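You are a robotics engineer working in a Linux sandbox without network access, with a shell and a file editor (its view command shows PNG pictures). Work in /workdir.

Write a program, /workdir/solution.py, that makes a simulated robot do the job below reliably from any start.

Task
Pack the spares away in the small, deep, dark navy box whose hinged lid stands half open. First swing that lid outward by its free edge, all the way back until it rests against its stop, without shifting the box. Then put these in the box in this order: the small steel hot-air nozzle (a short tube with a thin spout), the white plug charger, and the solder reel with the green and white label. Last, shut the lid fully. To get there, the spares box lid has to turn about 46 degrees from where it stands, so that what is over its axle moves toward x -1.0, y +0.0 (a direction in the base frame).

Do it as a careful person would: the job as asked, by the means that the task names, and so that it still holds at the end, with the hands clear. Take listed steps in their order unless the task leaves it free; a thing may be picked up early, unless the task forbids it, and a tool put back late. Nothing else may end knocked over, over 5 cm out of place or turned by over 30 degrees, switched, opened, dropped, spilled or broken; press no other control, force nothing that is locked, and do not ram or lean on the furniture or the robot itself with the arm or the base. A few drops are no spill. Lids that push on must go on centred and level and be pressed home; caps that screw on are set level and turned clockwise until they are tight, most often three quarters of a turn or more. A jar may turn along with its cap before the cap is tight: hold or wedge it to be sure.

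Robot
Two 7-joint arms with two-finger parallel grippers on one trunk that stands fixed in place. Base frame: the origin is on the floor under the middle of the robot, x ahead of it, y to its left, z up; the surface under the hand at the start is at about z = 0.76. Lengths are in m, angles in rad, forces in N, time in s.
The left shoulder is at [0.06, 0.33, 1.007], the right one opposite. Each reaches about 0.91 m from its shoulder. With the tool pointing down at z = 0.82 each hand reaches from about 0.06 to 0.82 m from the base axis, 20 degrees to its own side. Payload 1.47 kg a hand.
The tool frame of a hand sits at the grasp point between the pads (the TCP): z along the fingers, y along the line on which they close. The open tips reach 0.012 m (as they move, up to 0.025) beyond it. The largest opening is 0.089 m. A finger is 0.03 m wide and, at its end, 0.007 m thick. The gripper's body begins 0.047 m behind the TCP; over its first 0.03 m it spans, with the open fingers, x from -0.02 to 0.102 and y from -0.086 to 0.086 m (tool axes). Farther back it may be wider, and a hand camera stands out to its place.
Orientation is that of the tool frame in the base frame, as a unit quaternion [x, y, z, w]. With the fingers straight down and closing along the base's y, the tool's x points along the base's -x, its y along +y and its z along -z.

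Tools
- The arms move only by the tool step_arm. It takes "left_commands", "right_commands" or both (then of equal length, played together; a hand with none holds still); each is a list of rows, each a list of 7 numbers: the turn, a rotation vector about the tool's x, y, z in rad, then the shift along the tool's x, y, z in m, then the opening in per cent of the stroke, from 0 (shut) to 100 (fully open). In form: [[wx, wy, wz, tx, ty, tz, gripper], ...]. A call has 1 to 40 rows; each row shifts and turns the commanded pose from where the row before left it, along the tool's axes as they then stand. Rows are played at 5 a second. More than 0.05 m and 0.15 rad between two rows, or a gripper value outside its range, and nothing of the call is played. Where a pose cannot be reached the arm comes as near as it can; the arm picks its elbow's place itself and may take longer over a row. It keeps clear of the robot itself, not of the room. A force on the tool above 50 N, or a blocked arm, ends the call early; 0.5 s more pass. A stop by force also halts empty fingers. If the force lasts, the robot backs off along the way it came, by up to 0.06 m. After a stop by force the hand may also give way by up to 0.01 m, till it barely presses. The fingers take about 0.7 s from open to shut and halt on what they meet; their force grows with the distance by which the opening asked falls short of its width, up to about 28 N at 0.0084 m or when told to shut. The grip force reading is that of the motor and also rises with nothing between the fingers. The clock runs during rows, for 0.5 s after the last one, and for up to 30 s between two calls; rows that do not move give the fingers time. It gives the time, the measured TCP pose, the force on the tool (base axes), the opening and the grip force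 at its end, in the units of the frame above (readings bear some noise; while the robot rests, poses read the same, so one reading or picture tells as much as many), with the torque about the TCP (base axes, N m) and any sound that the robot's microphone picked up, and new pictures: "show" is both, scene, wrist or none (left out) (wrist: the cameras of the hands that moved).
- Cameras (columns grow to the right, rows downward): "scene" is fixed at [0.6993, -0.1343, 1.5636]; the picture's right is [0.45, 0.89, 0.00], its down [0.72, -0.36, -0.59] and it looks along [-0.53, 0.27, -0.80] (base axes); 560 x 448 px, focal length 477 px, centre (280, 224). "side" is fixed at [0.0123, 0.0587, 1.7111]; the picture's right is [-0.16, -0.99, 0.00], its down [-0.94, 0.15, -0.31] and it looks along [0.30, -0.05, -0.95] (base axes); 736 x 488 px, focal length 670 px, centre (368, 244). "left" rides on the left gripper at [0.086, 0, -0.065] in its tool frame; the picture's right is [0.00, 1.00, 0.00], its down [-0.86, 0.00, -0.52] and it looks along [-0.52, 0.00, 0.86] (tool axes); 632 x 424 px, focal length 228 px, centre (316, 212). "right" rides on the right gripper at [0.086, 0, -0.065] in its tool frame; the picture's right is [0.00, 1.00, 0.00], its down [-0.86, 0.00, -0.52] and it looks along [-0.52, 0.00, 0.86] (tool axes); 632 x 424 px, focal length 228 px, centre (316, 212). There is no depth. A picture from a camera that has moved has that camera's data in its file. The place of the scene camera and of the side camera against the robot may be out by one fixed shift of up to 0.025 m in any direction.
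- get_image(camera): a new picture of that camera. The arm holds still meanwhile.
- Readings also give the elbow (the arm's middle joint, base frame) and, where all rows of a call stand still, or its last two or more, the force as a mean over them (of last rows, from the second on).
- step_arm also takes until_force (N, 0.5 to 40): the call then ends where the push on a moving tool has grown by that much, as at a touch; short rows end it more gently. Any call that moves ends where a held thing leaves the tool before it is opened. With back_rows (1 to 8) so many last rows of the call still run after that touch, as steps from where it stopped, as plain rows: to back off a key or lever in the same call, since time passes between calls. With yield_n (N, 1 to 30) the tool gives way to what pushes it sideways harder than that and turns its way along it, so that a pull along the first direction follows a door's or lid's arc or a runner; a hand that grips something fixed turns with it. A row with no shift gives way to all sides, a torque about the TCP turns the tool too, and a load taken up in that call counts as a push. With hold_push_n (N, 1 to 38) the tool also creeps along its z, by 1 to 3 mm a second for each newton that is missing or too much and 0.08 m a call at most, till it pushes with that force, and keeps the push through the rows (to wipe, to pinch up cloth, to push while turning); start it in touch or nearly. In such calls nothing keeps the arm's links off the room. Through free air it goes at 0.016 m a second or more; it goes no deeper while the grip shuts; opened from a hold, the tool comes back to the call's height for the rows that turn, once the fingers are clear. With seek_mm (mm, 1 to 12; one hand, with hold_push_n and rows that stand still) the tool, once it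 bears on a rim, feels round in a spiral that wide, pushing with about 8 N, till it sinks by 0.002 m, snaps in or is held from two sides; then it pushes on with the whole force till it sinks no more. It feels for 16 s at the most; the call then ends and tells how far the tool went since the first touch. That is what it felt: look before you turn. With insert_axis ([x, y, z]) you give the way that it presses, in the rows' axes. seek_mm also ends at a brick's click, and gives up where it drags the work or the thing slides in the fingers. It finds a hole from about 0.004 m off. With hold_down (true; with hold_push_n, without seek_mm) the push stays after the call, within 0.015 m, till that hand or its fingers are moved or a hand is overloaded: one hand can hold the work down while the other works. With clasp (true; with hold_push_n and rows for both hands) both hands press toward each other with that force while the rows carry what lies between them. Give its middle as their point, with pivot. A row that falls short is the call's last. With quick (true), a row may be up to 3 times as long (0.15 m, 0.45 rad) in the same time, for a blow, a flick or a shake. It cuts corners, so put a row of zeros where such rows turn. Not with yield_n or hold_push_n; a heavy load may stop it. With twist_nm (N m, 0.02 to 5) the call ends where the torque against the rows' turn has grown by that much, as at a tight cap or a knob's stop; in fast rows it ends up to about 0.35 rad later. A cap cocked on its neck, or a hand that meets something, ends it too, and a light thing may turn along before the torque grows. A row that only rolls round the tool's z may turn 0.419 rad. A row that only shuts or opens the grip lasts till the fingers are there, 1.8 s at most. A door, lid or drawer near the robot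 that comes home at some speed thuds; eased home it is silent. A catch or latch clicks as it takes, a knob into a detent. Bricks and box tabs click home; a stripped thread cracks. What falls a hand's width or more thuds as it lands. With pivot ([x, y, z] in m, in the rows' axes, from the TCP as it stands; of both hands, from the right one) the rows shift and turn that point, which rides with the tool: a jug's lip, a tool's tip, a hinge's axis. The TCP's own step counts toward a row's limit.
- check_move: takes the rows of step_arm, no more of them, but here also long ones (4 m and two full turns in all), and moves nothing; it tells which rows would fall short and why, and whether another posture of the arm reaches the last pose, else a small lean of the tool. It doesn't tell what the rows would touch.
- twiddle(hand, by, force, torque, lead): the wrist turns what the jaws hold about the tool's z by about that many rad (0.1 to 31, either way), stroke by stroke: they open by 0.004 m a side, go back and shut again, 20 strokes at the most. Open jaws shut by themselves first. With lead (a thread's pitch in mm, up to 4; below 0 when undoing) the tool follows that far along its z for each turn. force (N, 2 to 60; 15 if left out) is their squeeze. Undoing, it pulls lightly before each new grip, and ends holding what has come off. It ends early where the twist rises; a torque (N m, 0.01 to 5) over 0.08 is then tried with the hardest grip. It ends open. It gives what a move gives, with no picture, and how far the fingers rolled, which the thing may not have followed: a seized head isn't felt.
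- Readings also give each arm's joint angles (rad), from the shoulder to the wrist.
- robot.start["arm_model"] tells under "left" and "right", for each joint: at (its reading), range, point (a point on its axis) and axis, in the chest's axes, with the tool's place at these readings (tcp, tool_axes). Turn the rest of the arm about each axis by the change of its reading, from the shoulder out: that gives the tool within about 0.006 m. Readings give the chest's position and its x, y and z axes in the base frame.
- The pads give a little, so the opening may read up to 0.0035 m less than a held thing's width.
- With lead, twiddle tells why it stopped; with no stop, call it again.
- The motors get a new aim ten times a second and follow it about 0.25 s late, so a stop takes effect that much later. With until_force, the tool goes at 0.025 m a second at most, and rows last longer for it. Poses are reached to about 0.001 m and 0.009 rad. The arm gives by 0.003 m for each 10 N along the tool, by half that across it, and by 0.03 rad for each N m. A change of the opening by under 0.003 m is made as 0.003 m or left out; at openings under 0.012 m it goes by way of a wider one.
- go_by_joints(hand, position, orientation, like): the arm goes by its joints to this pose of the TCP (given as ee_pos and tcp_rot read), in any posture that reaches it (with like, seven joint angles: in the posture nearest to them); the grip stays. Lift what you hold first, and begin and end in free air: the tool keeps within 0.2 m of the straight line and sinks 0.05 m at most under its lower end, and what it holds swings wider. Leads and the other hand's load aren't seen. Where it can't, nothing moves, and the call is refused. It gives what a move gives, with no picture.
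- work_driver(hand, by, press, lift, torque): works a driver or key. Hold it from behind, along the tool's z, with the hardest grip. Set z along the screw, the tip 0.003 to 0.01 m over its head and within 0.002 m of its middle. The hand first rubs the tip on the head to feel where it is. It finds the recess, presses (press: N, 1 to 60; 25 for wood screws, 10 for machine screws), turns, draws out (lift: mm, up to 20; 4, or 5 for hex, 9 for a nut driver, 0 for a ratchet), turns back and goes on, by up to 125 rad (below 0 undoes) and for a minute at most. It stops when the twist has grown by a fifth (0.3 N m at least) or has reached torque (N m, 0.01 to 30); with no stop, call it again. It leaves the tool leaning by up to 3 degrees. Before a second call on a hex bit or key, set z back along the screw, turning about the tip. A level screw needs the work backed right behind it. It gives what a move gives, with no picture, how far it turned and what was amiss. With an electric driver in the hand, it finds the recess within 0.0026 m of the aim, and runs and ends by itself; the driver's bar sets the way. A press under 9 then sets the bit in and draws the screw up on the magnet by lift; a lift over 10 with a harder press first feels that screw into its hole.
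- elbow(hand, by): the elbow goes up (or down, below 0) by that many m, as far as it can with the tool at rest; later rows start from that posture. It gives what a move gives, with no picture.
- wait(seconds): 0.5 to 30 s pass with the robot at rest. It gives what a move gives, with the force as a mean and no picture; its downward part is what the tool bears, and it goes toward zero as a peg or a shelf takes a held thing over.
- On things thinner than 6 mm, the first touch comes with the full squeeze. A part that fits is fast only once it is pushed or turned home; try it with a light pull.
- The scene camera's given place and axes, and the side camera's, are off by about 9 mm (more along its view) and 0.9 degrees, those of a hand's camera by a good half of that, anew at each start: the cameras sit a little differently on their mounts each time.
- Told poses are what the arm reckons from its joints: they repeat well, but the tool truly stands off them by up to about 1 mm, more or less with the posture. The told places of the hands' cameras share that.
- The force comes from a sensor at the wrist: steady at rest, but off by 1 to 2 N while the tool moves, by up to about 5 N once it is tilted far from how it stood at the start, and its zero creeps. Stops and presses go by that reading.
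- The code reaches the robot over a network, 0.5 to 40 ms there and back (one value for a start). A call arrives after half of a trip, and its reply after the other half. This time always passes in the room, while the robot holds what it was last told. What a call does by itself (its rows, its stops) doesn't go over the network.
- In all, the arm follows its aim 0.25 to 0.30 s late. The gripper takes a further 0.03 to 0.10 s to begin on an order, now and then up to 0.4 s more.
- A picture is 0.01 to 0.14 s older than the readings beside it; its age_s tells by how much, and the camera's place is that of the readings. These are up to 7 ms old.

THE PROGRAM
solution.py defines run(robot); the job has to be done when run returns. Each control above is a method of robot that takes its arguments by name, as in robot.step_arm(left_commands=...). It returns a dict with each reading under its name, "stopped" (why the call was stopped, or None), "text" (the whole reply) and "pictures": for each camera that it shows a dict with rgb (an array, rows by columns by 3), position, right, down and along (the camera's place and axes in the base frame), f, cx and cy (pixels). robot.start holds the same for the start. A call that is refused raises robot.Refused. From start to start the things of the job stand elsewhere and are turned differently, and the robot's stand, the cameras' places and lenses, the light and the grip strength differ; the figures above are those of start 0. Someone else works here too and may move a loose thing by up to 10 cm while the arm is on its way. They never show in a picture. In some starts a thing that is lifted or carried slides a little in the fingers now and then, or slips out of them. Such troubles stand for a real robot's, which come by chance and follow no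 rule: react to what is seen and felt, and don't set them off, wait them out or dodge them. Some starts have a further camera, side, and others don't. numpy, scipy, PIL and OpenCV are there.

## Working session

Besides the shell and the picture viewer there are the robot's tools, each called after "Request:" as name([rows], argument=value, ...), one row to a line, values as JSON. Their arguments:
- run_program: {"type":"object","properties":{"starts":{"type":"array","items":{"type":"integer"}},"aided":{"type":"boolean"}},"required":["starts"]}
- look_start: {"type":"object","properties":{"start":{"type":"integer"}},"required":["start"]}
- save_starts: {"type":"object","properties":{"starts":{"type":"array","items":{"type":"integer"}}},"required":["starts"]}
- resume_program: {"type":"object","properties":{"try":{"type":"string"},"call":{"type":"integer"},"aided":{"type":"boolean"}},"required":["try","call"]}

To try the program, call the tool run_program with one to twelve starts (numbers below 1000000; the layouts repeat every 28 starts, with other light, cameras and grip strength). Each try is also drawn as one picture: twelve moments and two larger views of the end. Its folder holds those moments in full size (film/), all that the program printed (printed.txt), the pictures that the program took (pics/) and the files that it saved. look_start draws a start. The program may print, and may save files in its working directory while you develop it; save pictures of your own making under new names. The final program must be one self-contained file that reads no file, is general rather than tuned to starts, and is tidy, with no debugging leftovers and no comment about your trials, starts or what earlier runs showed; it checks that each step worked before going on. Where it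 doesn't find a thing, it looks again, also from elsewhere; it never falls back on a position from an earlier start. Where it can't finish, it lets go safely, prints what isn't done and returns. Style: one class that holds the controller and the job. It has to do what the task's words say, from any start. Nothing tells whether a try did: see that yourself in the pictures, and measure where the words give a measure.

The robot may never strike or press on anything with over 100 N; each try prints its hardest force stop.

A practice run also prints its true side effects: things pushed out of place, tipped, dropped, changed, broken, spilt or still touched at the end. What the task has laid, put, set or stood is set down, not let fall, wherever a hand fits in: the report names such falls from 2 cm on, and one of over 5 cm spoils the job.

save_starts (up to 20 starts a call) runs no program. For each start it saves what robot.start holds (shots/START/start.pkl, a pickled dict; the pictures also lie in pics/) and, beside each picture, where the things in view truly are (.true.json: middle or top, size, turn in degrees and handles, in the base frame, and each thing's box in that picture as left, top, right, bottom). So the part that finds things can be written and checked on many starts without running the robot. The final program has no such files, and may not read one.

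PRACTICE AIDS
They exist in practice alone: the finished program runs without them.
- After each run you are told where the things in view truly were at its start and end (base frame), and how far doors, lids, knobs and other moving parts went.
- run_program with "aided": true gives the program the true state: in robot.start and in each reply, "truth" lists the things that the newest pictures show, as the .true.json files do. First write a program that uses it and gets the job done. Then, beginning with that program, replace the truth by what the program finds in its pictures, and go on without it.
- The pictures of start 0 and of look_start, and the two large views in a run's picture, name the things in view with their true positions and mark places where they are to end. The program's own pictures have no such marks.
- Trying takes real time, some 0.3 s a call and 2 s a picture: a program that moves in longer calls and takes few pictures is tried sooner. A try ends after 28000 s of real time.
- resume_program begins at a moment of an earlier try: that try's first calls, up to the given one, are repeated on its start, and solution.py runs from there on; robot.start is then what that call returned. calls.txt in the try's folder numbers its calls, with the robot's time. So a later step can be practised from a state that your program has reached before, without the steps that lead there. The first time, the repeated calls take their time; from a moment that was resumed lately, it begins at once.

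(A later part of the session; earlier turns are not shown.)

Request:
run_program(starts=[0,1,2,3,4,5,6,7,8,9,10,11], aided=true)

```text
start 0: the program ran to its end; ended at 24 s after 14 calls; force stops 0; side effects: none; picture: runs/005_start0/film.png
truly, at the start (base frame, m): spares box lid middle [0.316, 0.06, 0.877], turned to 53.8 degrees (shut 0.0, open 100.0); spare hot-air nozzle middle [0.286, 0.167, 0.777], turned -42.0 degrees; navy spares box middle [0.339, 0.061, 0.797], turned 93.0 degrees; plug charger middle [0.214, 0.018, 0.772], turned 109.0 degrees; solder reel middle [0.404, -0.162, 0.772], turned 137.0 degrees; soldering station plug middle [0.54, -0.242, 0.91], turned 0.0 degrees; opened phone housing middle [0.54, 0.18, 0.753], turned 170.0 degrees; orange keypad flex middle [0.536, 0.159, 0.753], turned 162.0 degrees; soldering station cord middle [0.521, -0.279, 0.795]
truly, at the end (base frame, m): spares box lid middle [0.316, 0.06, 0.877], turned to 53.8 degrees (shut 0.0, open 100.0); spare hot-air nozzle middle [0.286, 0.167, 0.777], turned -42.0 degrees; navy spares box middle [0.339, 0.061, 0.797], turned 93.0 degrees; plug charger middle [0.214, 0.018, 0.772], turned 109.0 degrees; solder reel middle [0.404, -0.162, 0.772], turned 137.0 degrees; soldering station plug middle [0.54, -0.242, 0.91], turned 0.0 degrees; orange keypad flex middle [0.536, 0.159, 0.753], turned 162.0 degrees; opened phone housing middle [0.54, 0.18, 0.753], turned 170.0 degrees; soldering station middle [0.516, -0.405, 0.802], turned 90.0 degrees; brass wool tip cleaner middle [0.5, -0.505, 0.778], turned 90.0 degrees; soldering station cord middle [0.521, -0.279, 0.795]; tool case lid middle [0.756, -0.103, 0.778], turned to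 -0.0 degrees (shut 0.0, open 105.0); blue tool case middle [0.755, -0.103, 0.761], turned 79.0 degrees; plywood offcut middle [0.591, -0.548, 0.763], turned 100.0 degrees
truly, parts that move: spares box lid turns from 0 (shut) to 100 (open) degrees: 53.8 at the start, 53.8 to 53.8 on the way, 53.8 at the end; tool case lid turns from 0 (shut) to 105 (open) degrees: -0 at the start, -0 to -0 on the way, -0 at the end
left t 2.2 at [0.3603 0.4196 1.1206] err [ 0.3 -0.4  0.6] [-0.003 -0.004 -0.003] F [0.0, 0.2, 0.1] gap 0.0887 q [0.86, -0.813, -0.67, 2.061, -0.48, 1.751, -1.927] j7pred -2.10 None
right t 3.2 at [ 0.3101 -0.1406  1.0999] err [ 0.1 -0.6 -0.1] [ 0.    -0.002  0.   ] F [-0.1, -0.1, 0.1] gap 0.0887 q [1.058, -0.579, -0.284, 2.161, -0.157, 1.541, -2.32] j7pred -2.35 None
right t 6.4 at [0.4498 0.0808 1.0801] err [-0.2  0.8  0.1] [ 0.008 -0.003  0.003] F [-0.2, 0.0, 0.6] gap 0.0887 q [0.96, 0.232, -0.229, 1.463, 0.171, 1.361, -0.855] j7pred -0.59 None
right t 10.1 at [ 0.5502 -0.0803  1.0798] err [ 0.2 -0.3 -0.2] [ 0.002  0.001 -0.004] F [0.1, 0.3, 0.3] gap 0.0887 q [0.766, 0.471, -0.543, 1.126, 0.351, 1.768, 0.592] j7pred 0.67 None
right t 14.7 at [ 0.3597 -0.4193  1.1191] err [-0.3  0.7 -0.9] [-0.001 -0.002 -0.004] F [0.2, 0.8, -0.2] gap 0.0887 q [0.934, -0.864, -0.693, 2.061, -0.52, 1.778, -1.883] j7pred -2.67 None
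left t 16.9 at [0.3096 0.1392 1.1013] err [-0.4 -0.8  1.3] [0.004 0.002 0.006] F [0.1, -0.2, -0.3] gap 0.0887 q [1.33, -0.637, -0.459, 2.149, -0.264, 1.576, -2.197] j7pred -1.93 None
left t 20.1 at [ 0.4514 -0.0783  1.0807] err [1.4 1.7 0.7] [ 0.006  0.003 -0.002] F [-0.1, -0.1, 0.3] gap 0.0887 q [1.189, 0.239, -0.501, 1.477, 0.23, 1.354, -0.901] j7pred -0.46 None
left t 23.7 at [0.5495 0.0794 1.079 ] err [-0.5 -0.6 -1. ] [ 0.005 -0.008 -0.003] F [0.2, 0.2, -0.6] gap 0.0887 q [0.918, 0.548, -0.82, 1.1, 0.49, 1.826, 0.524] j7pred 0.63 None

start 1: the program ran to its end; ended at 23 s after 14 calls; force stops 0; side effects: none; picture: runs/005_start1/film.png
truly, at the start (base frame, m): spares box lid middle [0.371, 0.04, 0.877], turned to 53.8 degrees (shut 0.0, open 100.0); spare hot-air nozzle middle [0.431, 0.119, 0.777], turned 12.0 degrees; navy spares box middle [0.376, 0.018, 0.797], turned 12.0 degrees; plug charger middle [0.358, 0.126, 0.772], turned -141.0 degrees; solder reel middle [0.342, -0.085, 0.772], turned -112.0 degrees; soldering station plug middle [0.64, -0.242, 0.91], turned 0.0 degrees; orange keypad flex middle [0.636, 0.158, 0.753], turned 162.0 degrees; opened phone housing middle [0.64, 0.18, 0.753], turned 170.0 degrees; soldering station cord middle [0.621, -0.279, 0.795]
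truly, at the end (base frame, m): spares box lid middle [0.371, 0.04, 0.877], turned to 53.8 degrees (shut 0.0, open 100.0); spare hot-air nozzle middle [0.431, 0.119, 0.777], turned 12.0 degrees; navy spares box middle [0.376, 0.018, 0.797], turned 12.0 degrees; plug charger middle [0.358, 0.126, 0.772], turned -141.0 degrees; solder reel middle [0.342, -0.085, 0.772], turned -112.0 degrees; orange keypad flex middle [0.636, 0.158, 0.753], turned 162.0 degrees; opened phone housing middle [0.64, 0.18, 0.753], turned 170.0 degrees; soldering station plug middle [0.64, -0.242, 0.91], turned 0.0 degrees; soldering station middle [0.616, -0.405, 0.802], turned 90.0 degrees; brass wool tip cleaner middle [0.6, -0.505, 0.778], turned 90.0 degrees; soldering station cord middle [0.621, -0.279, 0.795]
truly, parts that move: spares box lid turns from 0 (shut) to 100 (open) degrees: 53.8 at the start, 53.8 to 53.8 on the way, 53.8 at the end; tool case lid turns from 0 (shut) to 105 (open) degrees: -0 at the start, -0 to -0 on the way, -0 at the end
left t 2.2 at [0.3598 0.4197 1.1193] err [-0.2 -0.3 -0.7] [-0.002  0.004 -0.001] F [-0.1, 0.0, -0.1] gap 0.0888 q [0.319, -0.602, -0.408, 2.087, -0.225, 1.62, -2.232] j7pred -2.43 None
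right t 3.1 at [ 0.3095 -0.1402  1.0993] err [-0.5 -0.2 -0.7] [ 0.002 -0.004 -0.   ] F [0.1, -0.5, -0.1] gap 0.0888 q [0.974, -0.569, -0.225, 2.166, -0.124, 1.532, -2.354] j7pred -2.39 None
right t 6.4 at [0.4503 0.0806 1.08  ] err [0.3 0.6 0. ] [ 0.004 -0.001 -0.003] F [0.0, -0.6, -0.1] gap 0.0888 q [0.89, 0.225, -0.145, 1.468, 0.147, 1.353, -0.848] j7pred -0.62 None
right t 9.9 at [ 0.5496 -0.0801  1.0795] err [-0.4 -0.1 -0.5] [ 0.    -0.002  0.003] F [0.0, 0.1, 0.3] gap 0.0888 q [0.712, 0.459, -0.456, 1.126, 0.312, 1.763, 0.62] j7pred 0.69 None
right t 14.4 at [ 0.3603 -0.4203  1.1187] err [ 0.3 -0.3 -1.3] [-0.009  0.005 -0.004] F [0.0, 0.3, -0.3] gap 0.0888 q [0.855, -0.82, -0.674, 2.068, -0.476, 1.742, -1.939] j7pred -2.65 None
left t 16.5 at [0.3099 0.14   1.1006] err [-0.1  0.   0.6] [-0.002 -0.004  0.004] F [0.1, -0.1, -0.1] gap 0.0888 q [0.74, -0.55, -0.061, 2.162, -0.035, 1.527, -2.456] j7pred -2.23 None
left t 19.8 at [ 0.4508 -0.0795  1.0806] err [0.8 0.5 0.6] [-0.003  0.006 -0.003] F [0.0, -0.4, 0.0] gap 0.0888 q [0.688, 0.216, 0.087, 1.48, 0.096, 1.339, -0.812] j7pred -0.72 None
left t 23.4 at [0.5497 0.0803 1.0799] err [-0.3  0.3 -0.1] [ 0.003  0.004 -0.003] F [-0.2, -0.2, -0.7] gap 0.0888 q [0.536, 0.431, -0.183, 1.134, 0.197, 1.738, 0.682] j7pred 0.72 None

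start 2: the program ran to its end; ended at 24 s after 14 calls; force stops 0; side effects: none; picture: runs/005_start2/film.png
truly, at the start (base frame, m): spares box lid middle [0.437, -0.004, 0.877], turned to 53.8 degrees (shut 0.0, open 100.0); spare hot-air nozzle middle [0.423, 0.221, 0.777], turned 100.0 degrees; navy spares box middle [0.425, -0.023, 0.797], turned -32.0 degrees; plug charger middle [0.419, 0.132, 0.772], turned 116.0 degrees; solder reel middle [0.253, -0.06, 0.772], turned 41.0 degrees; soldering station plug middle [0.59, -0.242, 0.91], turned 0.0 degrees; opened phone housing middle [0.59, 0.18, 0.753], turned 170.0 degrees; orange keypad flex middle [0.586, 0.159, 0.753], turned 162.0 degrees; soldering station cord middle [0.571, -0.279, 0.795]
truly, at the end (base frame, m): spares box lid middle [0.437, -0.004, 0.877], turned to 53.8 degrees (shut 0.0, open 100.0); spare hot-air nozzle middle [0.423, 0.221, 0.777], turned 100.0 degrees; navy spares box middle [0.425, -0.023, 0.797], turned -32.0 degrees; plug charger middle [0.419, 0.132, 0.772], turned 116.0 degrees; solder reel middle [0.253, -0.06, 0.772], turned 41.0 degrees; orange keypad flex middle [0.586, 0.159, 0.753], turned 162.0 degrees; opened phone housing middle [0.59, 0.18, 0.753], turned 170.0 degrees; soldering station plug middle [0.59, -0.242, 0.91], turned 0.0 degrees; soldering station middle [0.566, -0.405, 0.802], turned 90.0 degrees; brass wool tip cleaner middle [0.55, -0.505, 0.778], turned 90.0 degrees; soldering station cord middle [0.571, -0.279, 0.795]; tool case lid middle [0.806, -0.103, 0.778], turned to -0.0 degrees (shut 0.0, open 105.0)
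truly, parts that move: spares box lid turns from 0 (shut) to 100 (open) degrees: 53.8 at the start, 53.8 to 53.8 on the way, 53.8 at the end; tool case lid turns from 0 (shut) to 105 (open) degrees: -0 at the start, -0 to -0 on the way, -0 at the end
left t 2.2 at [0.3602 0.4203 1.1202] err [0.2 0.3 0.2] [ 0.003 -0.005 -0.003] F [-0.2, -0.2, 0.3] gap 0.0887 q [0.941, -0.864, -0.693, 2.058, -0.525, 1.782, -1.876] j7pred -2.03 None
right t 3.3 at [ 0.3091 -0.1405  1.0998] err [-0.9 -0.5 -0.2] [0.002 0.    0.002] F [-0.1, -0.2, 0.1] gap 0.0887 q [1.203, -0.607, -0.379, 2.157, -0.213, 1.559, -2.25] j7pred -2.26 None
right t 6.6 at [0.4506 0.0812 1.0804] err [0.6 1.2 0.4] [-0.001  0.001 -0.002] F [-0.5, 0.2, 0.1] gap 0.0887 q [1.082, 0.234, -0.372, 1.471, 0.202, 1.353, -0.883] j7pred -0.52 None
right t 10.3 at [ 0.5502 -0.0806  1.0799] err [ 0.2 -0.6 -0.1] [-0.004  0.     0.001] F [0.3, -0.3, -0.6] gap 0.0887 q [0.864, 0.515, -0.716, 1.108, 0.431, 1.799, 0.55] j7pred 0.65 None
right t 14.9 at [ 0.3607 -0.4198  1.1188] err [ 0.7  0.2 -1.2] [-0.001  0.003 -0.006] F [0.0, 0.6, -0.3] gap 0.0887 q [1.072, -0.948, -0.726, 2.044, -0.592, 1.847, -1.796] j7pred -2.71 None
left t 17.0 at [0.3099 0.139  1.1   ] err [-0.1 -1.   0. ] [-0.006  0.002 -0.002] F [-0.2, -0.3, 0.6] gap 0.0887 q [1.424, -0.658, -0.515, 2.143, -0.307, 1.595, -2.143] j7pred -1.88 None
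left t 20.2 at [ 0.4502 -0.0789  1.0809] err [0.2 1.1 0.9] [-0.003  0.006 -0.002] F [-0.1, -0.2, 0.5] gap 0.0887 q [1.335, 0.267, -0.686, 1.471, 0.298, 1.374, -0.941] j7pred -0.42 None
left t 23.7 at [0.5504 0.0787 1.0796] err [ 0.4 -1.3 -0.4] [0.001 0.004 0.001] F [-0.5, -0.2, -0.1] gap 0.0887 q [0.969, 0.569, -0.911, 1.107, 0.536, 1.827, 0.496] j7pred 0.59 None

start 3: the program ran to its end; ended at 26 s after 14 calls; force stops 0; side effects: none; picture: runs/005_start3/film.png
truly, at the start (base frame, m): spares box lid middle [0.481, -0.033, 0.877], turned to 53.8 degrees (shut 0.0, open 100.0); spare hot-air nozzle middle [0.58, -0.002, 0.777], turned -79.0 degrees; navy spares box middle [0.459, -0.039, 0.797], turned -74.0 degrees; plug charger middle [0.42, 0.067, 0.772], turned -180.0 degrees; solder reel middle [0.348, -0.168, 0.772], turned -166.0 degrees; soldering station plug middle [0.64, -0.292, 0.91], turned 0.0 degrees; soldering station cord middle [0.621, -0.329, 0.795]
truly, at the end (base frame, m): spares box lid middle [0.481, -0.033, 0.877], turned to 53.8 degrees (shut 0.0, open 100.0); spare hot-air nozzle middle [0.58, -0.002, 0.777], turned -79.0 degrees; navy spares box middle [0.459, -0.039, 0.797], turned -74.0 degrees; plug charger middle [0.42, 0.067, 0.772], turned -180.0 degrees; solder reel middle [0.348, -0.168, 0.772], turned -166.0 degrees; orange keypad flex middle [0.636, 0.109, 0.753], turned 162.0 degrees; opened phone housing middle [0.64, 0.13, 0.753], turned 170.0 degrees; soldering station plug middle [0.64, -0.292, 0.91], turned 0.0 degrees; soldering station middle [0.616, -0.455, 0.802], turned 90.0 degrees; soldering station cord middle [0.621, -0.329, 0.795]; brass wool tip cleaner middle [0.6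, -0.555, 0.778], turned 90.0 degrees
truly, parts that move: spares box lid turns from 0 (shut) to 100 (open) degrees: 53.8 at the start, 53.8 to 53.8 on the way, 53.8 at the end; tool case lid turns from 0 (shut) to 105 (open) degrees: -0 at the start, -0 to -0 on the way, -0 at the end
left t 2.4 at [0.3605 0.4208 1.119 ] err [ 0.5  0.8 -1. ] [ 0.004  0.006 -0.001] F [0.0, -0.2, 0.0] gap 0.0889 q [0.452, -0.639, -0.49, 2.084, -0.279, 1.635, -2.169] j7pred -2.45 None
right t 3.4 at [ 0.3096 -0.1405  1.0995] err [-0.4 -0.5 -0.5] [-0.    -0.002 -0.   ] F [-0.1, -0.1, -0.1] gap 0.0889 q [1.012, -0.574, -0.253, 2.162, -0.138, 1.538, -2.339] j7pred -2.31 None
right t 6.6 at [0.4501 0.0802 1.0807] err [0.1 0.2 0.7] [ 0.006 -0.003 -0.004] F [0.2, -0.1, 0.4] gap 0.0889 q [0.92, 0.229, -0.183, 1.463, 0.157, 1.36, -0.855] j7pred -0.61 None
right t 10.2 at [ 0.5487 -0.0798  1.0793] err [-1.3  0.2 -0.7] [0.003 0.003 0.004] F [0.3, -0.2, 0.3] gap 0.0889 q [0.744, 0.457, -0.496, 1.14, 0.326, 1.756, 0.613] j7pred 0.68 None
right t 14.9 at [ 0.3605 -0.4213  1.1193] err [ 0.5 -1.3 -0.7] [-0.003  0.004  0.001] F [-0.2, -0.3, -0.1] gap 0.0889 q [0.883, -0.829, -0.686, 2.059, -0.49, 1.756, -1.92] j7pred -2.66 None
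left t 17.9 at [0.3105 0.1412 1.0996] err [ 0.5  1.2 -0.4] [-0.006  0.002 -0.   ] F [0.3, 0.0, -0.1] gap 0.0889 q [0.862, -0.552, -0.15, 2.159, -0.082, 1.536, -2.405] j7pred -2.17 None
left t 21.2 at [ 0.4494 -0.0806  1.0803] err [-0.6 -0.6  0.3] [ 0.001 -0.001  0.002] F [0.1, -0.4, 0.1] gap 0.0889 q [0.796, 0.22, -0.031, 1.473, 0.115, 1.347, -0.827] j7pred -0.67 None
left t 25.6 at [0.5493 0.0791 1.0796] err [-0.7 -0.9 -0.4] [ 0.    -0.003  0.001] F [0.1, -0.7, 0.5] gap 0.0889 q [0.651, 0.449, -0.358, 1.126, 0.272, 1.756, 0.639] j7pred 0.70 None

start 4: the program ran to its end; ended at 24 s after 14 calls; force stops 0; side effects: none; picture: runs/005_start4/film.png
truly, at the start (base frame, m): spares box lid middle [0.503, 0.142, 0.877], turned to 53.8 degrees (shut 0.0, open 100.0); spare hot-air nozzle middle [0.351, 0.245, 0.777], turned 138.0 degrees; navy spares box middle [0.525, 0.135, 0.797], turned 72.0 degrees; plug charger middle [0.424, 0.192, 0.772], turned 80.0 degrees; solder reel middle [0.384, -0.08, 0.772], turned 92.0 degrees; soldering station cord middle [0.621, -0.279, 0.795]; orange keypad flex middle [0.636, 0.158, 0.753], turned 162.0 degrees
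truly, at the end (base frame, m): spares box lid middle [0.503, 0.142, 0.877], turned to 53.8 degrees (shut 0.0, open 100.0); spare hot-air nozzle middle [0.351, 0.245, 0.777], turned 138.0 degrees; navy spares box middle [0.525, 0.135, 0.797], turned 72.0 degrees; plug charger middle [0.424, 0.192, 0.772], turned 80.0 degrees; solder reel middle [0.384, -0.08, 0.772], turned 92.0 degrees; orange keypad flex middle [0.636, 0.158, 0.753], turned 162.0 degrees; opened phone housing middle [0.64, 0.18, 0.753], turned 170.0 degrees; soldering station plug middle [0.64, -0.242, 0.91], turned 0.0 degrees; soldering station middle [0.616, -0.405, 0.802], turned 90.0 degrees; brass wool tip cleaner middle [0.6, -0.505, 0.778], turned 90.0 degrees; soldering station cord middle [0.621, -0.279, 0.795]
truly, parts that move: spares box lid turns from 0 (shut) to 100 (open) degrees: 53.8 at the start, 53.8 to 53.8 on the way, 53.8 at the end; tool case lid turns from 0 (shut) to 105 (open) degrees: -0 at the start, -0 to -0 on the way, -0 at the end
left t 2.2 at [0.3597 0.4204 1.1201] err [-0.3  0.4  0.1] [ 0.004  0.002 -0.003] F [-0.2, -0.3, -0.4] gap 0.0888 q [0.77, -0.771, -0.642, 2.07, -0.431, 1.716, -1.988] j7pred -2.05 None
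right t 3.8 at [ 0.3093 -0.1394  1.1004] err [-0.7  0.6  0.4] [-0.002 -0.002  0.002] F [0.8, 0.5, 0.3] gap 0.0888 q [0.435, -0.559, 0.154, 2.162, 0.08, 1.529, -2.578] j7pred -2.47 None
right t 7.0 at [0.45   0.0808 1.0797] err [ 0.   0.8 -0.3] [0.001 0.001 0.002] F [0.3, 0.3, 0.3] gap 0.0888 q [0.435, 0.234, 0.391, 1.477, 0.016, 1.339, -0.761] j7pred -0.85 None
right t 10.6 at [ 0.5508 -0.0804  1.0789] err [ 0.8 -0.4 -1.1] [-0.006  0.    -0.001] F [0.3, 0.0, -0.5] gap 0.0888 q [0.356, 0.435, 0.082, 1.126, 0.096, 1.735, 0.74] j7pred 0.77 None
right t 15.2 at [ 0.3604 -0.42    1.1195] err [ 0.4  0.  -0.5] [-0.006  0.005 -0.004] F [0.5, 0.5, -0.2] gap 0.0888 q [0.286, -0.597, -0.391, 2.091, -0.209, 1.611, -2.253] j7pred -2.52 None
left t 17.3 at [0.31   0.1397 1.099 ] err [ 0.  -0.3 -1. ] [-0.006  0.002  0.   ] F [0.3, -0.3, -0.4] gap 0.0888 q [1.222, -0.602, -0.391, 2.154, -0.22, 1.562, -2.244] j7pred -1.98 None
left t 20.5 at [ 0.4499 -0.0798  1.0814] err [-0.1  0.2  1.4] [-0.003  0.003  0.003] F [-0.5, 0.1, -0.2] gap 0.0888 q [1.094, 0.234, -0.389, 1.468, 0.211, 1.361, -0.888] j7pred -0.51 None
left t 24.1 at [0.5488 0.0797 1.0805] err [-1.2 -0.3  0.5] [-0.    -0.001 -0.001] F [-0.3, -0.8, -0.3] gap 0.0888 q [0.857, 0.501, -0.695, 1.121, 0.419, 1.791, 0.557] j7pred 0.65 None

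start 5: the program ran to its end; ended at 24 s after 14 calls; force stops 0; side effects: none; picture: runs/005_start5/film.png
truly, at the start (base frame, m): spares box lid middle [0.347, -0.02, 0.877], turned to 53.8 degrees (shut 0.0, open 100.0); spare hot-air nozzle middle [0.447, 0.081, 0.777], turned -115.0 degrees; navy spares box middle [0.339, 0.001, 0.797], turned -160.0 degrees; plug charger middle [0.328, 0.217, 0.772], turned 134.0 degrees; solder reel middle [0.501, -0.104, 0.772], turned 76.0 degrees; soldering station plug middle [0.59, -0.242, 0.91], turned 0.0 degrees; soldering station cord middle [0.571, -0.279, 0.795]; soldering station middle [0.566, -0.405, 0.802], turned 90.0 degrees
truly, at the end (base frame, m): spares box lid middle [0.347, -0.02, 0.877], turned to 53.8 degrees (shut 0.0, open 100.0); spare hot-air nozzle middle [0.447, 0.081, 0.777], turned -115.0 degrees; navy spares box middle [0.339, 0.001, 0.797], turned -160.0 degrees; plug charger middle [0.328, 0.217, 0.772], turned 134.0 degrees; solder reel middle [0.501, -0.104, 0.772], turned 76.0 degrees; orange keypad flex middle [0.586, 0.158, 0.753], turned 162.0 degrees; opened phone housing middle [0.59, 0.18, 0.753], turned 170.0 degrees; soldering station plug middle [0.59, -0.242, 0.91], turned 0.0 degrees; soldering station middle [0.566, -0.405, 0.802], turned 90.0 degrees; brass wool tip cleaner middle [0.55, -0.505, 0.778], turned 90.0 degrees; soldering station cord middle [0.571, -0.279, 0.795]; tool case lid middle [0.806, -0.103, 0.778], turned to -0.0 degrees (shut 0.0, open 105.0)
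truly, parts that move: spares box lid turns from 0 (shut) to 100 (open) degrees: 53.8 at the start, 53.8 to 53.8 on the way, 53.8 at the end; tool case lid turns from 0 (shut) to 105 (open) degrees: -0 at the start, -0 to -0 on the way, -0 at the end
left t 2.2 at [0.3604 0.4199 1.1201] err [ 0.4 -0.1  0.1] [-0.003  0.001 -0.003] F [-0.1, 0.3, -0.3] gap 0.0887 q [0.756, -0.754, -0.634, 2.065, -0.422, 1.714, -1.998] j7pred -2.20 None
right t 3.2 at [ 0.3096 -0.1405  1.0995] err [-0.4 -0.5 -0.5] [-0.002 -0.004 -0.   ] F [0.1, 0.1, -0.3] gap 0.0887 q [0.932, -0.567, -0.197, 2.166, -0.106, 1.531, -2.374] j7pred -2.40 None
right t 6.4 at [0.4506 0.0807 1.0794] err [ 0.6  0.7 -0.6] [ 0.004 -0.004  0.002] F [-0.1, -0.4, 0.6] gap 0.0887 q [0.857, 0.229, -0.105, 1.464, 0.136, 1.354, -0.838] j7pred -0.64 None
right t 10.0 at [ 0.55   -0.0796  1.0801] err [0.  0.4 0.1] [ 0.004 -0.001 -0.004] F [0.0, 0.4, 0.4] gap 0.0887 q [0.686, 0.456, -0.417, 1.124, 0.298, 1.759, 0.623] j7pred 0.69 None
right t 14.6 at [ 0.3593 -0.4197  1.1189] err [-0.7  0.3 -1.1] [ 0.001  0.002 -0.004] F [0.1, 0.0, 0.1] gap 0.0887 q [0.815, -0.792, -0.658, 2.068, -0.456, 1.733, -1.963] j7pred -2.64 None
left t 16.8 at [0.3097 0.1394 1.1008] err [-0.3 -0.6  0.8] [ 0.006 -0.004 -0.002] F [0.0, 0.4, 0.0] gap 0.0887 q [1.183, -0.606, -0.367, 2.157, -0.204, 1.552, -2.26] j7pred -2.00 None
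left t 20.0 at [ 0.4499 -0.0799  1.0793] err [-0.1  0.1 -0.7] [-0.001 -0.007 -0.   ] F [0.1, 0.4, 0.2] gap 0.0887 q [1.065, 0.236, -0.351, 1.466, 0.192, 1.361, -0.874] j7pred -0.53 None
left t 23.6 at [0.5508 0.0792 1.0791] err [ 0.8 -0.8 -0.9] [-0.002 -0.003  0.002] F [0.0, 0.1, -0.1] gap 0.0887 q [0.831, 0.503, -0.658, 1.112, 0.408, 1.789, 0.564] j7pred 0.66 None

start 6: the program ran to its end; ended at 25 s after 14 calls; force stops 0; side effects: none; picture: runs/005_start6/film.png
truly, at the start (base frame, m): spares box lid middle [0.384, -0.086, 0.877], turned to 53.8 degrees (shut 0.0, open 100.0); spare hot-air nozzle middle [0.28, 0.175, 0.777], turned 45.0 degrees; navy spares box middle [0.406, -0.083, 0.797], turned 98.0 degrees; plug charger middle [0.502, 0.167, 0.772], turned 157.0 degrees; solder reel middle [0.293, -0.015, 0.772], turned 142.0 degrees; soldering station plug middle [0.59, -0.242, 0.91], turned 0.0 degrees; soldering station cord middle [0.571, -0.279, 0.795]; orange keypad flex middle [0.586, 0.159, 0.753], turned 162.0 degrees; opened phone housing middle [0.59, 0.18, 0.753], turned 170.0 degrees; soldering station middle [0.566, -0.405, 0.802], turned 90.0 degrees
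truly, at the end (base frame, m): spares box lid middle [0.384, -0.086, 0.877], turned to 53.8 degrees (shut 0.0, open 100.0); spare hot-air nozzle middle [0.28, 0.175, 0.777], turned 45.0 degrees; navy spares box middle [0.406, -0.083, 0.797], turned 98.0 degrees; plug charger middle [0.502, 0.167, 0.772], turned 157.0 degrees; solder reel middle [0.293, -0.015, 0.772], turned 142.0 degrees; orange keypad flex middle [0.586, 0.159, 0.753], turned 162.0 degrees; opened phone housing middle [0.59, 0.18, 0.753], turned 170.0 degrees; soldering station plug middle [0.59, -0.242, 0.91], turned 0.0 degrees; soldering station middle [0.566, -0.405, 0.802], turned 90.0 degrees; brass wool tip cleaner middle [0.55, -0.505, 0.778], turned 90.0 degrees; soldering station cord middle [0.571, -0.279, 0.795]; tool case lid middle [0.806, -0.103, 0.778], turned to -0.0 degrees (shut 0.0, open 105.0)
truly, parts that move: spares box lid turns from 0 (shut) to 100 (open) degrees: 53.8 at the start, 53.8 to 53.8 on the way, 53.8 at the end; tool case lid turns from 0 (shut) to 105 (open) degrees: -0 at the start, -0 to -0 on the way, -0 at the end
left t 3.0 at [0.3605 0.4194 1.1198] err [ 0.5 -0.6 -0.2] [-0.005  0.002 -0.001] F [0.2, -0.1, 0.0] gap 0.0889 q [0.291, -0.592, -0.387, 2.086, -0.215, 1.616, -2.243] j7pred -2.47 None
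right t 4.0 at [ 0.3101 -0.1403  1.0998] err [ 0.1 -0.3 -0.2] [ 0.004 -0.    -0.   ] F [-0.2, 0.0, 0.2] gap 0.0889 q [1.145, -0.592, -0.342, 2.155, -0.19, 1.553, -2.281] j7pred -2.21 None
right t 7.1 at [0.4494 0.0805 1.0813] err [-0.6  0.5  1.3] [ 0.001 -0.001  0.003] F [0.0, -0.4, 0.5] gap 0.0889 q [1.033, 0.23, -0.312, 1.466, 0.187, 1.36, -0.866] j7pred -0.55 None
right t 10.7 at [ 0.551  -0.0804  1.0788] err [ 1.  -0.4 -1.2] [0.003 0.005 0.   ] F [-0.1, 0.0, 0.2] gap 0.0889 q [0.813, 0.485, -0.62, 1.127, 0.384, 1.772, 0.574] j7pred 0.66 None
right t 15.3 at [ 0.3613 -0.4205  1.1194] err [ 1.3 -0.5 -0.6] [ 0.002  0.008 -0.001] F [-0.2, 0.3, 0.2] gap 0.0889 q [1.011, -0.897, -0.721, 2.042, -0.553, 1.817, -1.84] j7pred -2.69 None
left t 18.3 at [0.3089 0.1411 1.1005] err [-1.1  1.1  0.5] [ 0.006 -0.004  0.002] F [0.0, 0.2, 0.2] gap 0.0889 q [0.714, -0.559, -0.047, 2.169, -0.023, 1.524, -2.468] j7pred -2.25 None
left t 21.4 at [ 0.4509 -0.0802  1.0796] err [ 0.9 -0.2 -0.4] [-0.004 -0.007 -0.002] F [0.2, 0.5, -0.2] gap 0.0889 q [0.67, 0.229, 0.113, 1.464, 0.079, 1.353, -0.801] j7pred -0.73 None
left t 25.0 at [0.5498 0.08   1.0801] err [-0.2  0.   0.1] [-0.002  0.001 -0.   ] F [0.0, 0.1, -0.2] gap 0.0889 q [0.518, 0.428, -0.161, 1.136, 0.195, 1.735, 0.686] j7pred 0.73 None

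start 7: the program ran to its end; ended at 24 s after 14 calls; force stops 0; side effects: none; picture: runs/005_start7/film.png
truly, at the start (base frame, m): spares box lid middle [0.387, 0.048, 0.877], turned to 53.8 degrees (shut 0.0, open 100.0); spare hot-air nozzle middle [0.402, 0.222, 0.777], turned 21.0 degrees; navy spares box middle [0.37, 0.033, 0.797], turned -48.0 degrees; plug charger middle [0.501, -0.049, 0.772], turned 69.0 degrees; solder reel middle [0.263, -0.121, 0.772], turned -60.0 degrees; soldering station plug middle [0.59, -0.242, 0.91], turned 0.0 degrees; opened phone housing middle [0.59, 0.18, 0.753], turned 170.0 degrees; orange keypad flex middle [0.586, 0.158, 0.753], turned 162.0 degrees; soldering station cord middle [0.571, -0.279, 0.795]
truly, at the end (base frame, m): spares box lid middle [0.387, 0.048, 0.877], turned to 53.8 degrees (shut 0.0, open 100.0); spare hot-air nozzle middle [0.402, 0.222, 0.777], turned 21.0 degrees; navy spares box middle [0.37, 0.033, 0.797], turned -48.0 degrees; plug charger middle [0.501, -0.049, 0.772], turned 69.0 degrees; solder reel middle [0.263, -0.121, 0.772], turned -60.0 degrees; orange keypad flex middle [0.586, 0.158, 0.753], turned 162.0 degrees; opened phone housing middle [0.59, 0.18, 0.753], turned 170.0 degrees; soldering station plug middle [0.59, -0.242, 0.91], turned 0.0 degrees; soldering station middle [0.566, -0.405, 0.802], turned 90.0 degrees; brass wool tip cleaner middle [0.55, -0.505, 0.778], turned 90.0 degrees; soldering station cord middle [0.571, -0.279, 0.795]; tool case lid middle [0.806, -0.103, 0.778], turned to -0.0 degrees (shut 0.0, open 105.0)
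truly, parts that move: spares box lid turns from 0 (shut) to 100 (open) degrees: 53.8 at the start, 53.8 to 53.8 on the way, 53.8 at the end; tool case lid turns from 0 (shut) to 105 (open) degrees: -0 at the start, -0 to -0 on the way, -0 at the end
left t 2.2 at [0.3598 0.4204 1.1197] err [-0.2  0.4 -0.3] [ 0.004  0.    -0.005] F [0.1, -0.2, 0.0] gap 0.0888 q [0.817, -0.796, -0.658, 2.068, -0.457, 1.731, -1.957] j7pred -2.11 None
right t 3.1 at [ 0.309  -0.1405  1.0997] err [-1.  -0.5 -0.3] [-0.    -0.002 -0.   ] F [-0.2, -0.2, -0.2] gap 0.0888 q [1.031, -0.578, -0.265, 2.164, -0.145, 1.539, -2.33] j7pred -2.35 None
right t 6.3 at [0.4511 0.0803 1.0809] err [1.1 0.3 0.9] [ 0.004 -0.001  0.002] F [-0.3, -0.1, 0.1] gap 0.0888 q [0.939, 0.23, -0.204, 1.461, 0.161, 1.358, -0.853] j7pred -0.60 None
right t 9.9 at [ 0.5502 -0.0801  1.0786] err [ 0.2 -0.1 -1.4] [-0.001  0.002  0.003] F [0.5, -0.7, 0.2] gap 0.0888 q [0.752, 0.469, -0.518, 1.126, 0.337, 1.765, 0.604] j7pred 0.68 None
right t 14.4 at [ 0.3609 -0.4204  1.1186] err [ 0.9 -0.4 -1.4] [-0.001  0.003 -0.006] F [0.1, 0.2, -0.3] gap 0.0888 q [0.899, -0.836, -0.691, 2.059, -0.497, 1.763, -1.916] j7pred -2.66 None
left t 16.7 at [0.3095 0.1397 1.0992] err [-0.5 -0.3 -0.8] [-0.006 -0.     0.006] F [-0.1, 0.0, 0.1] gap 0.0888 q [1.258, -0.616, -0.414, 2.154, -0.237, 1.566, -2.232] j7pred -1.96 None
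left t 20.1 at [ 0.4513 -0.0789  1.0805] err [1.3 1.1 0.5] [ 0.003  0.006 -0.007] F [-0.3, -0.5, 0.1] gap 0.0888 q [1.131, 0.232, -0.433, 1.478, 0.216, 1.351, -0.887] j7pred -0.50 None
left t 23.6 at [0.5509 0.0799 1.0799] err [ 0.9 -0.1 -0.1] [ 0.    -0.001  0.003] F [0.6, -0.5, 0.5] gap 0.0888 q [0.897, 0.534, -0.782, 1.103, 0.469, 1.81, 0.527] j7pred 0.64 None

start 8: the program ran to its end; ended at 24 s after 14 calls; force stops 0; side effects: none; picture: runs/005_start8/film.png
truly, at the start (base frame, m): spares box lid middle [0.372, 0.015, 0.877], turned to 53.8 degrees (shut 0.0, open 100.0); spare hot-air nozzle middle [0.393, 0.134, 0.777], turned 32.0 degrees; navy spares box middle [0.356, -0.001, 0.797], turned -44.0 degrees; plug charger middle [0.496, 0.125, 0.772], turned -156.0 degrees; solder reel middle [0.433, -0.213, 0.772], turned -101.0 degrees; soldering station plug middle [0.59, -0.292, 0.91], turned 0.0 degrees; soldering station cord middle [0.571, -0.329, 0.795]; orange keypad flex middle [0.586, 0.108, 0.753], turned 162.0 degrees; opened phone housing middle [0.59, 0.13, 0.753], turned 170.0 degrees
truly, at the end (base frame, m): spares box lid middle [0.372, 0.015, 0.877], turned to 53.8 degrees (shut 0.0, open 100.0); spare hot-air nozzle middle [0.393, 0.134, 0.777], turned 32.0 degrees; navy spares box middle [0.356, -0.001, 0.797], turned -44.0 degrees; plug charger middle [0.496, 0.125, 0.772], turned -156.0 degrees; solder reel middle [0.433, -0.213, 0.772], turned -101.0 degrees; orange keypad flex middle [0.586, 0.108, 0.753], turned 162.0 degrees; soldering station plug middle [0.59, -0.292, 0.91], turned 0.0 degrees; opened phone housing middle [0.59, 0.13, 0.753], turned 170.0 degrees; soldering station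 middle [0.566, -0.455, 0.802], turned 90.0 degrees; soldering station cord middle [0.571, -0.329, 0.795]; iron power switch middle [0.625, -0.419, 0.812], turned to -12.0 degrees (shut -12.0, open 12.0); brass wool tip cleaner middle [0.55, -0.555, 0.778], turned 90.0 degrees; iron temperature knob middle [0.628, -0.479, 0.792], turned to 0.0 degrees (shut 0.0, open 270.0)
truly, parts that move: spares box lid turns from 0 (shut) to 100 (open) degrees: 53.8 at the start, 53.8 to 53.8 on the way, 53.8 at the end; tool case lid turns from 0 (shut) to 105 (open) degrees: -0 at the start, -0 to -0 on the way, -0 at the end; iron power switch turns from -12 (shut) to 12 (open) degrees: -12 at the start, -12 to -12 on the way, -12 at the end; iron temperature knob turns from 0 (shut) to 270 (open) degrees: 0 at the start, 0 to 0 on the way, 0 at the end
left t 2.2 at [0.3601 0.4197 1.12  ] err [ 0.1 -0.3  0. ] [0.004 0.002 0.001] F [-0.2, -0.3, 0.0] gap 0.0887 q [0.518, -0.663, -0.522, 2.082, -0.309, 1.649, -2.133] j7pred -2.35 None
right t 3.2 at [ 0.3098 -0.1404  1.0997] err [-0.2 -0.4 -0.3] [ 0.    -0.002  0.002] F [-0.5, 0.0, -0.1] gap 0.0887 q [0.983, -0.571, -0.234, 2.162, -0.127, 1.536, -2.351] j7pred -2.38 None
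right t 6.5 at [0.4489 0.0807 1.0799] err [-1.1  0.7 -0.1] [ 0.007  0.001 -0.005] F [0.0, 0.1, 0.3] gap 0.0887 q [0.895, 0.223, -0.152, 1.471, 0.154, 1.353, -0.853] j7pred -0.62 None
right t 10.1 at [ 0.5499 -0.0805  1.0808] err [-0.1 -0.5  0.8] [-0.001  0.002  0.007] F [0.0, 0.0, 0.4] gap 0.0887 q [0.719, 0.461, -0.466, 1.122, 0.316, 1.765, 0.621] j7pred 0.68 None
right t 14.7 at [ 0.3614 -0.4207  1.1186] err [ 1.4 -0.7 -1.4] [-0.002  0.001 -0.006] F [-0.3, 0.3, 0.6] gap 0.0887 q [0.86, -0.813, -0.679, 2.063, -0.48, 1.744, -1.941] j7pred -2.65 None
left t 16.9 at [0.3102 0.1389 1.0999] err [ 0.2 -1.1 -0.1] [-0.002  0.002 -0.004] F [0.2, 0.0, 0.1] gap 0.0887 q [0.927, -0.557, -0.194, 2.157, -0.101, 1.534, -2.374] j7pred -2.13 None
left t 20.0 at [ 0.4502 -0.0796  1.0795] err [ 0.2  0.4 -0.5] [ 0.004 -0.004  0.003] F [0.0, 0.5, 0.2] gap 0.0887 q [0.852, 0.218, -0.096, 1.478, 0.127, 1.342, -0.84] j7pred -0.65 None
left t 23.6 at [0.5497 0.0802 1.0797] err [-0.3  0.2 -0.3] [-0.    -0.001 -0.001] F [-0.2, 0.0, 0.0] gap 0.0887 q [0.695, 0.456, -0.428, 1.126, 0.3, 1.759, 0.625] j7pred 0.70 None

start 9: the program ran to its end; ended at 24 s after 14 calls; force stops 0; side effects: none; picture: runs/005_start9/film.png
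truly, at the start (base frame, m): spares box lid middle [0.4, -0.04, 0.877], turned to 53.8 degrees (shut 0.0, open 100.0); spare hot-air nozzle middle [0.251, -0.073, 0.777], turned -165.0 degrees; navy spares box middle [0.398, -0.018, 0.797], turned -174.0 degrees; plug charger middle [0.287, 0.208, 0.772], turned 140.0 degrees; solder reel middle [0.459, -0.115, 0.772], turned 9.0 degrees; soldering station plug middle [0.54, -0.242, 0.91], turned 0.0 degrees; soldering station cord middle [0.521, -0.279, 0.795]; soldering station middle [0.516, -0.405, 0.802], turned 90.0 degrees; iron power switch middle [0.576, -0.369, 0.812], turned to -12.0 degrees (shut -12.0, open 12.0); orange keypad flex middle [0.536, 0.159, 0.753], turned 162.0 degrees; opened phone housing middle [0.54, 0.18, 0.753], turned 170.0 degrees
truly, at the end (base frame, m): spares box lid middle [0.4, -0.04, 0.877], turned to 53.8 degrees (shut 0.0, open 100.0); spare hot-air nozzle middle [0.251, -0.073, 0.777], turned -165.0 degrees; navy spares box middle [0.398, -0.018, 0.797], turned -174.0 degrees; plug charger middle [0.287, 0.208, 0.772], turned 140.0 degrees; solder reel middle [0.459, -0.115, 0.772], turned 9.0 degrees; soldering station plug middle [0.54, -0.242, 0.91], turned 0.0 degrees; orange keypad flex middle [0.536, 0.159, 0.753], turned 162.0 degrees; opened phone housing middle [0.54, 0.18, 0.753], turned 170.0 degrees; soldering station middle [0.516, -0.405, 0.802], turned 90.0 degrees; iron power switch middle [0.576, -0.369, 0.812], turned to -12.0 degrees (shut -12.0, open 12.0); brass wool tip cleaner middle [0.5, -0.505, 0.778], turned 90.0 degrees; soldering station cord middle [0.521, -0.279, 0.795]; iron temperature knob middle [0.578, -0.429, 0.792], turned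 to 0.0 degrees (shut 0.0, open 270.0); tool case lid middle [0.756, -0.103, 0.778], turned to -0.0 degrees (shut 0.0, open 105.0); blue tool case middle [0.755, -0.103, 0.761], turned 79.0 degrees; plywood offcut middle [0.591, -0.548, 0.763], turned 100.0 degrees
truly, parts that move: spares box lid turns from 0 (shut) to 100 (open) degrees: 53.8 at the start, 53.8 to 53.8 on the way, 53.8 at the end; iron power switch turns from -12 (shut) to 12 (open) degrees: -12 at the start, -12 to -12 on the way, -12 at the end; tool case lid turns from 0 (shut) to 105 (open) degrees: -0 at the start, -0 to -0 on the way, -0 at the end; side cutters arm turns from 0 (shut) to 26 (open) degrees: -0 at the start, -0 to -0 on the way, -0 at the end; iron temperature knob turns from 0 (shut) to 270 (open) degrees: 0 at the start, 0 to 0 on the way, 0 at the end
left t 2.2 at [0.3594 0.4202 1.1201] err [-0.6  0.2  0.1] [ 0.006  0.001 -0.003] F [0.2, 0.0, 0.0] gap 0.0889 q [0.681, -0.731, -0.602, 2.077, -0.387, 1.688, -2.04] j7pred -2.27 None
right t 3.1 at [ 0.3091 -0.1398  1.0996] err [-0.9  0.2 -0.4] [ 0.    -0.002 -0.002] F [0.1, 0.0, -0.3] gap 0.0889 q [1.04, -0.578, -0.271, 2.162, -0.148, 1.539, -2.327] j7pred -2.33 None
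right t 6.4 at [0.4514 0.08   1.0799] err [ 1.4  0.  -0.1] [0.001 0.001 0.003] F [0.0, -0.1, 0.0] gap 0.0889 q [0.942, 0.227, -0.209, 1.47, 0.162, 1.351, -0.855] j7pred -0.60 None
right t 10.1 at [ 0.5503 -0.0809  1.0806] err [ 0.3 -0.9  0.6] [-0.002  0.002  0.001] F [0.1, -0.1, -0.1] gap 0.0889 q [0.75, 0.471, -0.52, 1.117, 0.339, 1.773, 0.602] j7pred 0.68 None
right t 14.6 at [ 0.3599 -0.4198  1.1199] err [-0.1  0.2 -0.1] [-0.004  0.002  0.001] F [-0.1, 0.2, 0.1] gap 0.0889 q [0.908, -0.843, -0.688, 2.058, -0.503, 1.768, -1.901] j7pred -2.66 None
left t 16.9 at [0.3099 0.1389 1.0989] err [-0.1 -1.1 -1.1] [-0.     0.004  0.   ] F [0.1, 0.0, -0.1] gap 0.0889 q [1.091, -0.579, -0.307, 2.159, -0.164, 1.545, -2.306] j7pred -2.04 None
left t 20.0 at [ 0.4508 -0.0793  1.0797] err [ 0.8  0.7 -0.3] [-0.003  0.    -0.   ] F [0.4, -0.1, -0.1] gap 0.0889 q [0.984, 0.229, -0.258, 1.47, 0.176, 1.354, -0.866] j7pred -0.58 None
left t 23.6 at [0.5501 0.0802 1.0819] err [0.1 0.2 1.9] [ 0.005  0.004 -0.003] F [-0.2, -0.4, -0.1] gap 0.0889 q [0.782, 0.482, -0.569, 1.11, 0.358, 1.782, 0.595] j7pred 0.67 None

start 10: the program ran to its end; ended at 23 s after 14 calls; force stops 0; side effects: none; picture: runs/005_start10/film.png
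truly, at the start (base frame, m): spares box lid middle [0.376, -0.051, 0.877], turned to 53.8 degrees (shut 0.0, open 100.0); spare hot-air nozzle middle [0.242, 0.233, 0.777], turned 8.0 degrees; navy spares box middle [0.381, -0.029, 0.797], turned 167.0 degrees; plug charger middle [0.508, 0.211, 0.772], turned -48.0 degrees; solder reel middle [0.373, -0.181, 0.772], turned 170.0 degrees; soldering station plug middle [0.59, -0.242, 0.91], turned 0.0 degrees; soldering station cord middle [0.571, -0.279, 0.795]; soldering station middle [0.566, -0.405, 0.802], turned 90.0 degrees; orange keypad flex middle [0.586, 0.159, 0.753], turned 162.0 degrees; iron power switch middle [0.626, -0.369, 0.812], turned to -12.0 degrees (shut -12.0, open 12.0); opened phone housing middle [0.59, 0.18, 0.753], turned 170.0 degrees
truly, at the end (base frame, m): spares box lid middle [0.376, -0.051, 0.877], turned to 53.8 degrees (shut 0.0, open 100.0); spare hot-air nozzle middle [0.242, 0.233, 0.777], turned 8.0 degrees; navy spares box middle [0.381, -0.029, 0.797], turned 167.0 degrees; plug charger middle [0.508, 0.211, 0.772], turned -48.0 degrees; solder reel middle [0.373, -0.181, 0.772], turned 170.0 degrees; orange keypad flex middle [0.586, 0.159, 0.753], turned 162.0 degrees; opened phone housing middle [0.59, 0.18, 0.753], turned 170.0 degrees; soldering station plug middle [0.59, -0.242, 0.91], turned 0.0 degrees; soldering station middle [0.566, -0.405, 0.802], turned 90.0 degrees; brass wool tip cleaner middle [0.55, -0.505, 0.778], turned 90.0 degrees; iron power switch middle [0.626, -0.369, 0.812], turned to -12.0 degrees (shut -12.0, open 12.0); soldering station cord middle [0.571, -0.279, 0.795]; tool case lid middle [0.806, -0.103, 0.778], turned to -0.0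 degrees (shut 0.0, open 105.0)
truly, parts that move: spares box lid turns from 0 (shut) to 100 (open) degrees: 53.8 at the start, 53.8 to 53.8 on the way, 53.8 at the end; iron power switch turns from -12 (shut) to 12 (open) degrees: -12 at the start, -12 to -12 on the way, -12 at the end; tool case lid turns from 0 (shut) to 105 (open) degrees: -0 at the start, -0 to -0 on the way, -0 at the end
left t 2.2 at [0.3602 0.42   1.1202] err [0.2 0.  0.2] [ 0.005  0.003 -0.001] F [-0.1, -0.1, 0.7] gap 0.0888 q [0.695, -0.733, -0.611, 2.072, -0.393, 1.691, -2.035] j7pred -2.23 None
right t 3.1 at [ 0.3092 -0.1408  1.0998] err [-0.8 -0.8 -0.2] [ 0.    -0.002  0.   ] F [-0.1, -0.1, -0.5] gap 0.0888 q [0.986, -0.572, -0.234, 2.164, -0.129, 1.536, -2.351] j7pred -2.36 None
right t 6.3 at [0.4509 0.0808 1.0798] err [ 0.9  0.8 -0.2] [ 0.001 -0.001  0.002] F [-0.1, -0.1, 0.3] gap 0.0888 q [0.902, 0.227, -0.159, 1.468, 0.147, 1.351, -0.845] j7pred -0.62 None
right t 10.0 at [ 0.5498 -0.0794  1.08  ] err [-0.2  0.6  0. ] [-0.001 -0.003 -0.003] F [0.0, 0.3, -0.2] gap 0.0888 q [0.721, 0.468, -0.473, 1.117, 0.323, 1.77, 0.609] j7pred 0.69 None
right t 14.5 at [ 0.3596 -0.4202  1.1194] err [-0.4 -0.2 -0.6] [-0.006  0.001 -0.004] F [-0.7, -0.2, -0.4] gap 0.0888 q [0.86, -0.824, -0.674, 2.066, -0.48, 1.747, -1.934] j7pred -2.65 None
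left t 16.7 at [0.3101 0.1404 1.0997] err [ 0.1  0.4 -0.3] [-0.006 -0.002  0.004] F [-0.3, 0.1, 0.5] gap 0.0888 q [1.103, -0.583, -0.312, 2.157, -0.175, 1.548, -2.3] j7pred -2.04 None
left t 19.8 at [ 0.4512 -0.0796  1.0805] err [1.2 0.4 0.5] [-0.007 -0.001 -0.006] F [-0.5, 0.4, 0.3] gap 0.0888 q [0.997, 0.234, -0.276, 1.463, 0.182, 1.361, -0.864] j7pred -0.56 None
left t 23.4 at [0.55   0.0795 1.0787] err [ 0.  -0.5 -1.3] [-0.002  0.005  0.006] F [-0.5, 0.1, 0.1] gap 0.0888 q [0.806, 0.48, -0.602, 1.133, 0.374, 1.766, 0.576] j7pred 0.67 None

start 11: the program ran to its end; ended at 24 s after 14 calls; force stops 0; side effects: none; picture: runs/005_start11/film.png
truly, at the start (base frame, m): spares box lid middle [0.275, -0.083, 0.877], turned to 53.8 degrees (shut 0.0, open 100.0); spare hot-air nozzle middle [0.472, 0.158, 0.777], turned 28.0 degrees; navy spares box middle [0.296, -0.074, 0.797], turned 113.0 degrees; plug charger middle [0.316, 0.06, 0.772], turned 172.0 degrees; solder reel middle [0.414, -0.157, 0.772], turned 104.0 degrees; soldering station plug middle [0.59, -0.292, 0.91], turned 0.0 degrees; soldering station cord middle [0.571, -0.329, 0.795]; soldering station middle [0.566, -0.455, 0.802], turned 90.0 degrees; black hard rubber block middle [0.69, -0.376, 0.764], turned 102.0 degrees
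truly, at the end (base frame, m): spares box lid middle [0.275, -0.083, 0.877], turned to 53.8 degrees (shut 0.0, open 100.0); spare hot-air nozzle middle [0.472, 0.158, 0.777], turned 28.0 degrees; navy spares box middle [0.296, -0.074, 0.797], turned 113.0 degrees; plug charger middle [0.316, 0.06, 0.772], turned 172.0 degrees; solder reel middle [0.414, -0.157, 0.772], turned 104.0 degrees; orange keypad flex middle [0.586, 0.108, 0.753], turned 162.0 degrees; soldering station plug middle [0.59, -0.292, 0.91], turned 0.0 degrees; opened phone housing middle [0.59, 0.13, 0.753], turned 170.0 degrees; soldering station middle [0.566, -0.455, 0.802], turned 90.0 degrees; soldering station cord middle [0.571, -0.329, 0.795]; brass wool tip cleaner middle [0.55, -0.555, 0.778], turned 90.0 degrees
truly, parts that move: spares box lid turns from 0 (shut) to 100 (open) degrees: 53.8 at the start, 53.8 to 53.8 on the way, 53.8 at the end; tool case lid turns from 0 (shut) to 105 (open) degrees: -0 at the start, -0 to -0 on the way, -0 at the end
left t 2.2 at [0.3592 0.4206 1.1198] err [-0.8  0.6 -0.2] [0.002 0.001 0.004] F [-0.3, 0.2, 0.2] gap 0.0889 q [0.51, -0.663, -0.518, 2.084, -0.309, 1.648, -2.14] j7pred -2.39 None
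right t 3.5 at [ 0.3103 -0.1404  1.1   ] err [ 0.3 -0.4  0. ] [-0.    -0.004 -0.   ] F [0.1, 0.0, 0.2] gap 0.0889 q [1.26, -0.62, -0.415, 2.155, -0.239, 1.564, -2.225] j7pred -2.22 None
right t 6.8 at [0.4493 0.0804 1.0787] err [-0.7  0.4 -1.3] [ 0.004 -0.001  0.002] F [0.0, 0.0, 0.1] gap 0.0889 q [1.133, 0.241, -0.431, 1.471, 0.218, 1.36, -0.888] j7pred -0.49 None
right t 10.5 at [ 0.5504 -0.08    1.0801] err [0.4 0.  0.1] [ 0.     0.001 -0.001] F [0.0, -0.2, 0.2] gap 0.0889 q [0.894, 0.527, -0.77, 1.108, 0.459, 1.805, 0.534] j7pred 0.64 None
right t 15.1 at [ 0.3601 -0.4202  1.1194] err [ 0.1 -0.2 -0.6] [-0.005  0.003 -0.001] F [0.4, 0.0, 0.1] gap 0.0889 q [1.117, -0.983, -0.73, 2.039, -0.616, 1.874, -1.756] j7pred -2.73 None
left t 17.2 at [0.311  0.1393 1.0997] err [ 1.  -0.7 -0.3] [-0.004 -0.002 -0.006] F [0.0, 0.0, 0.0] gap 0.0889 q [0.918, -0.555, -0.188, 2.159, -0.101, 1.532, -2.375] j7pred -2.14 None
left t 20.4 at [ 0.4491 -0.0803  1.0804] err [-0.9 -0.3  0.4] [ 0.003 -0.     0.002] F [-0.3, 0.1, 0.4] gap 0.0889 q [0.846, 0.216, -0.091, 1.478, 0.131, 1.344, -0.836] j7pred -0.65 None
left t 24.0 at [0.5508 0.0794 1.0794] err [ 0.8 -0.6 -0.6] [ 0.    -0.004 -0.001] F [-0.4, -0.4, 0.2] gap 0.0889 q [0.682, 0.463, -0.415, 1.115, 0.3, 1.765, 0.625] j7pred 0.70 None
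```

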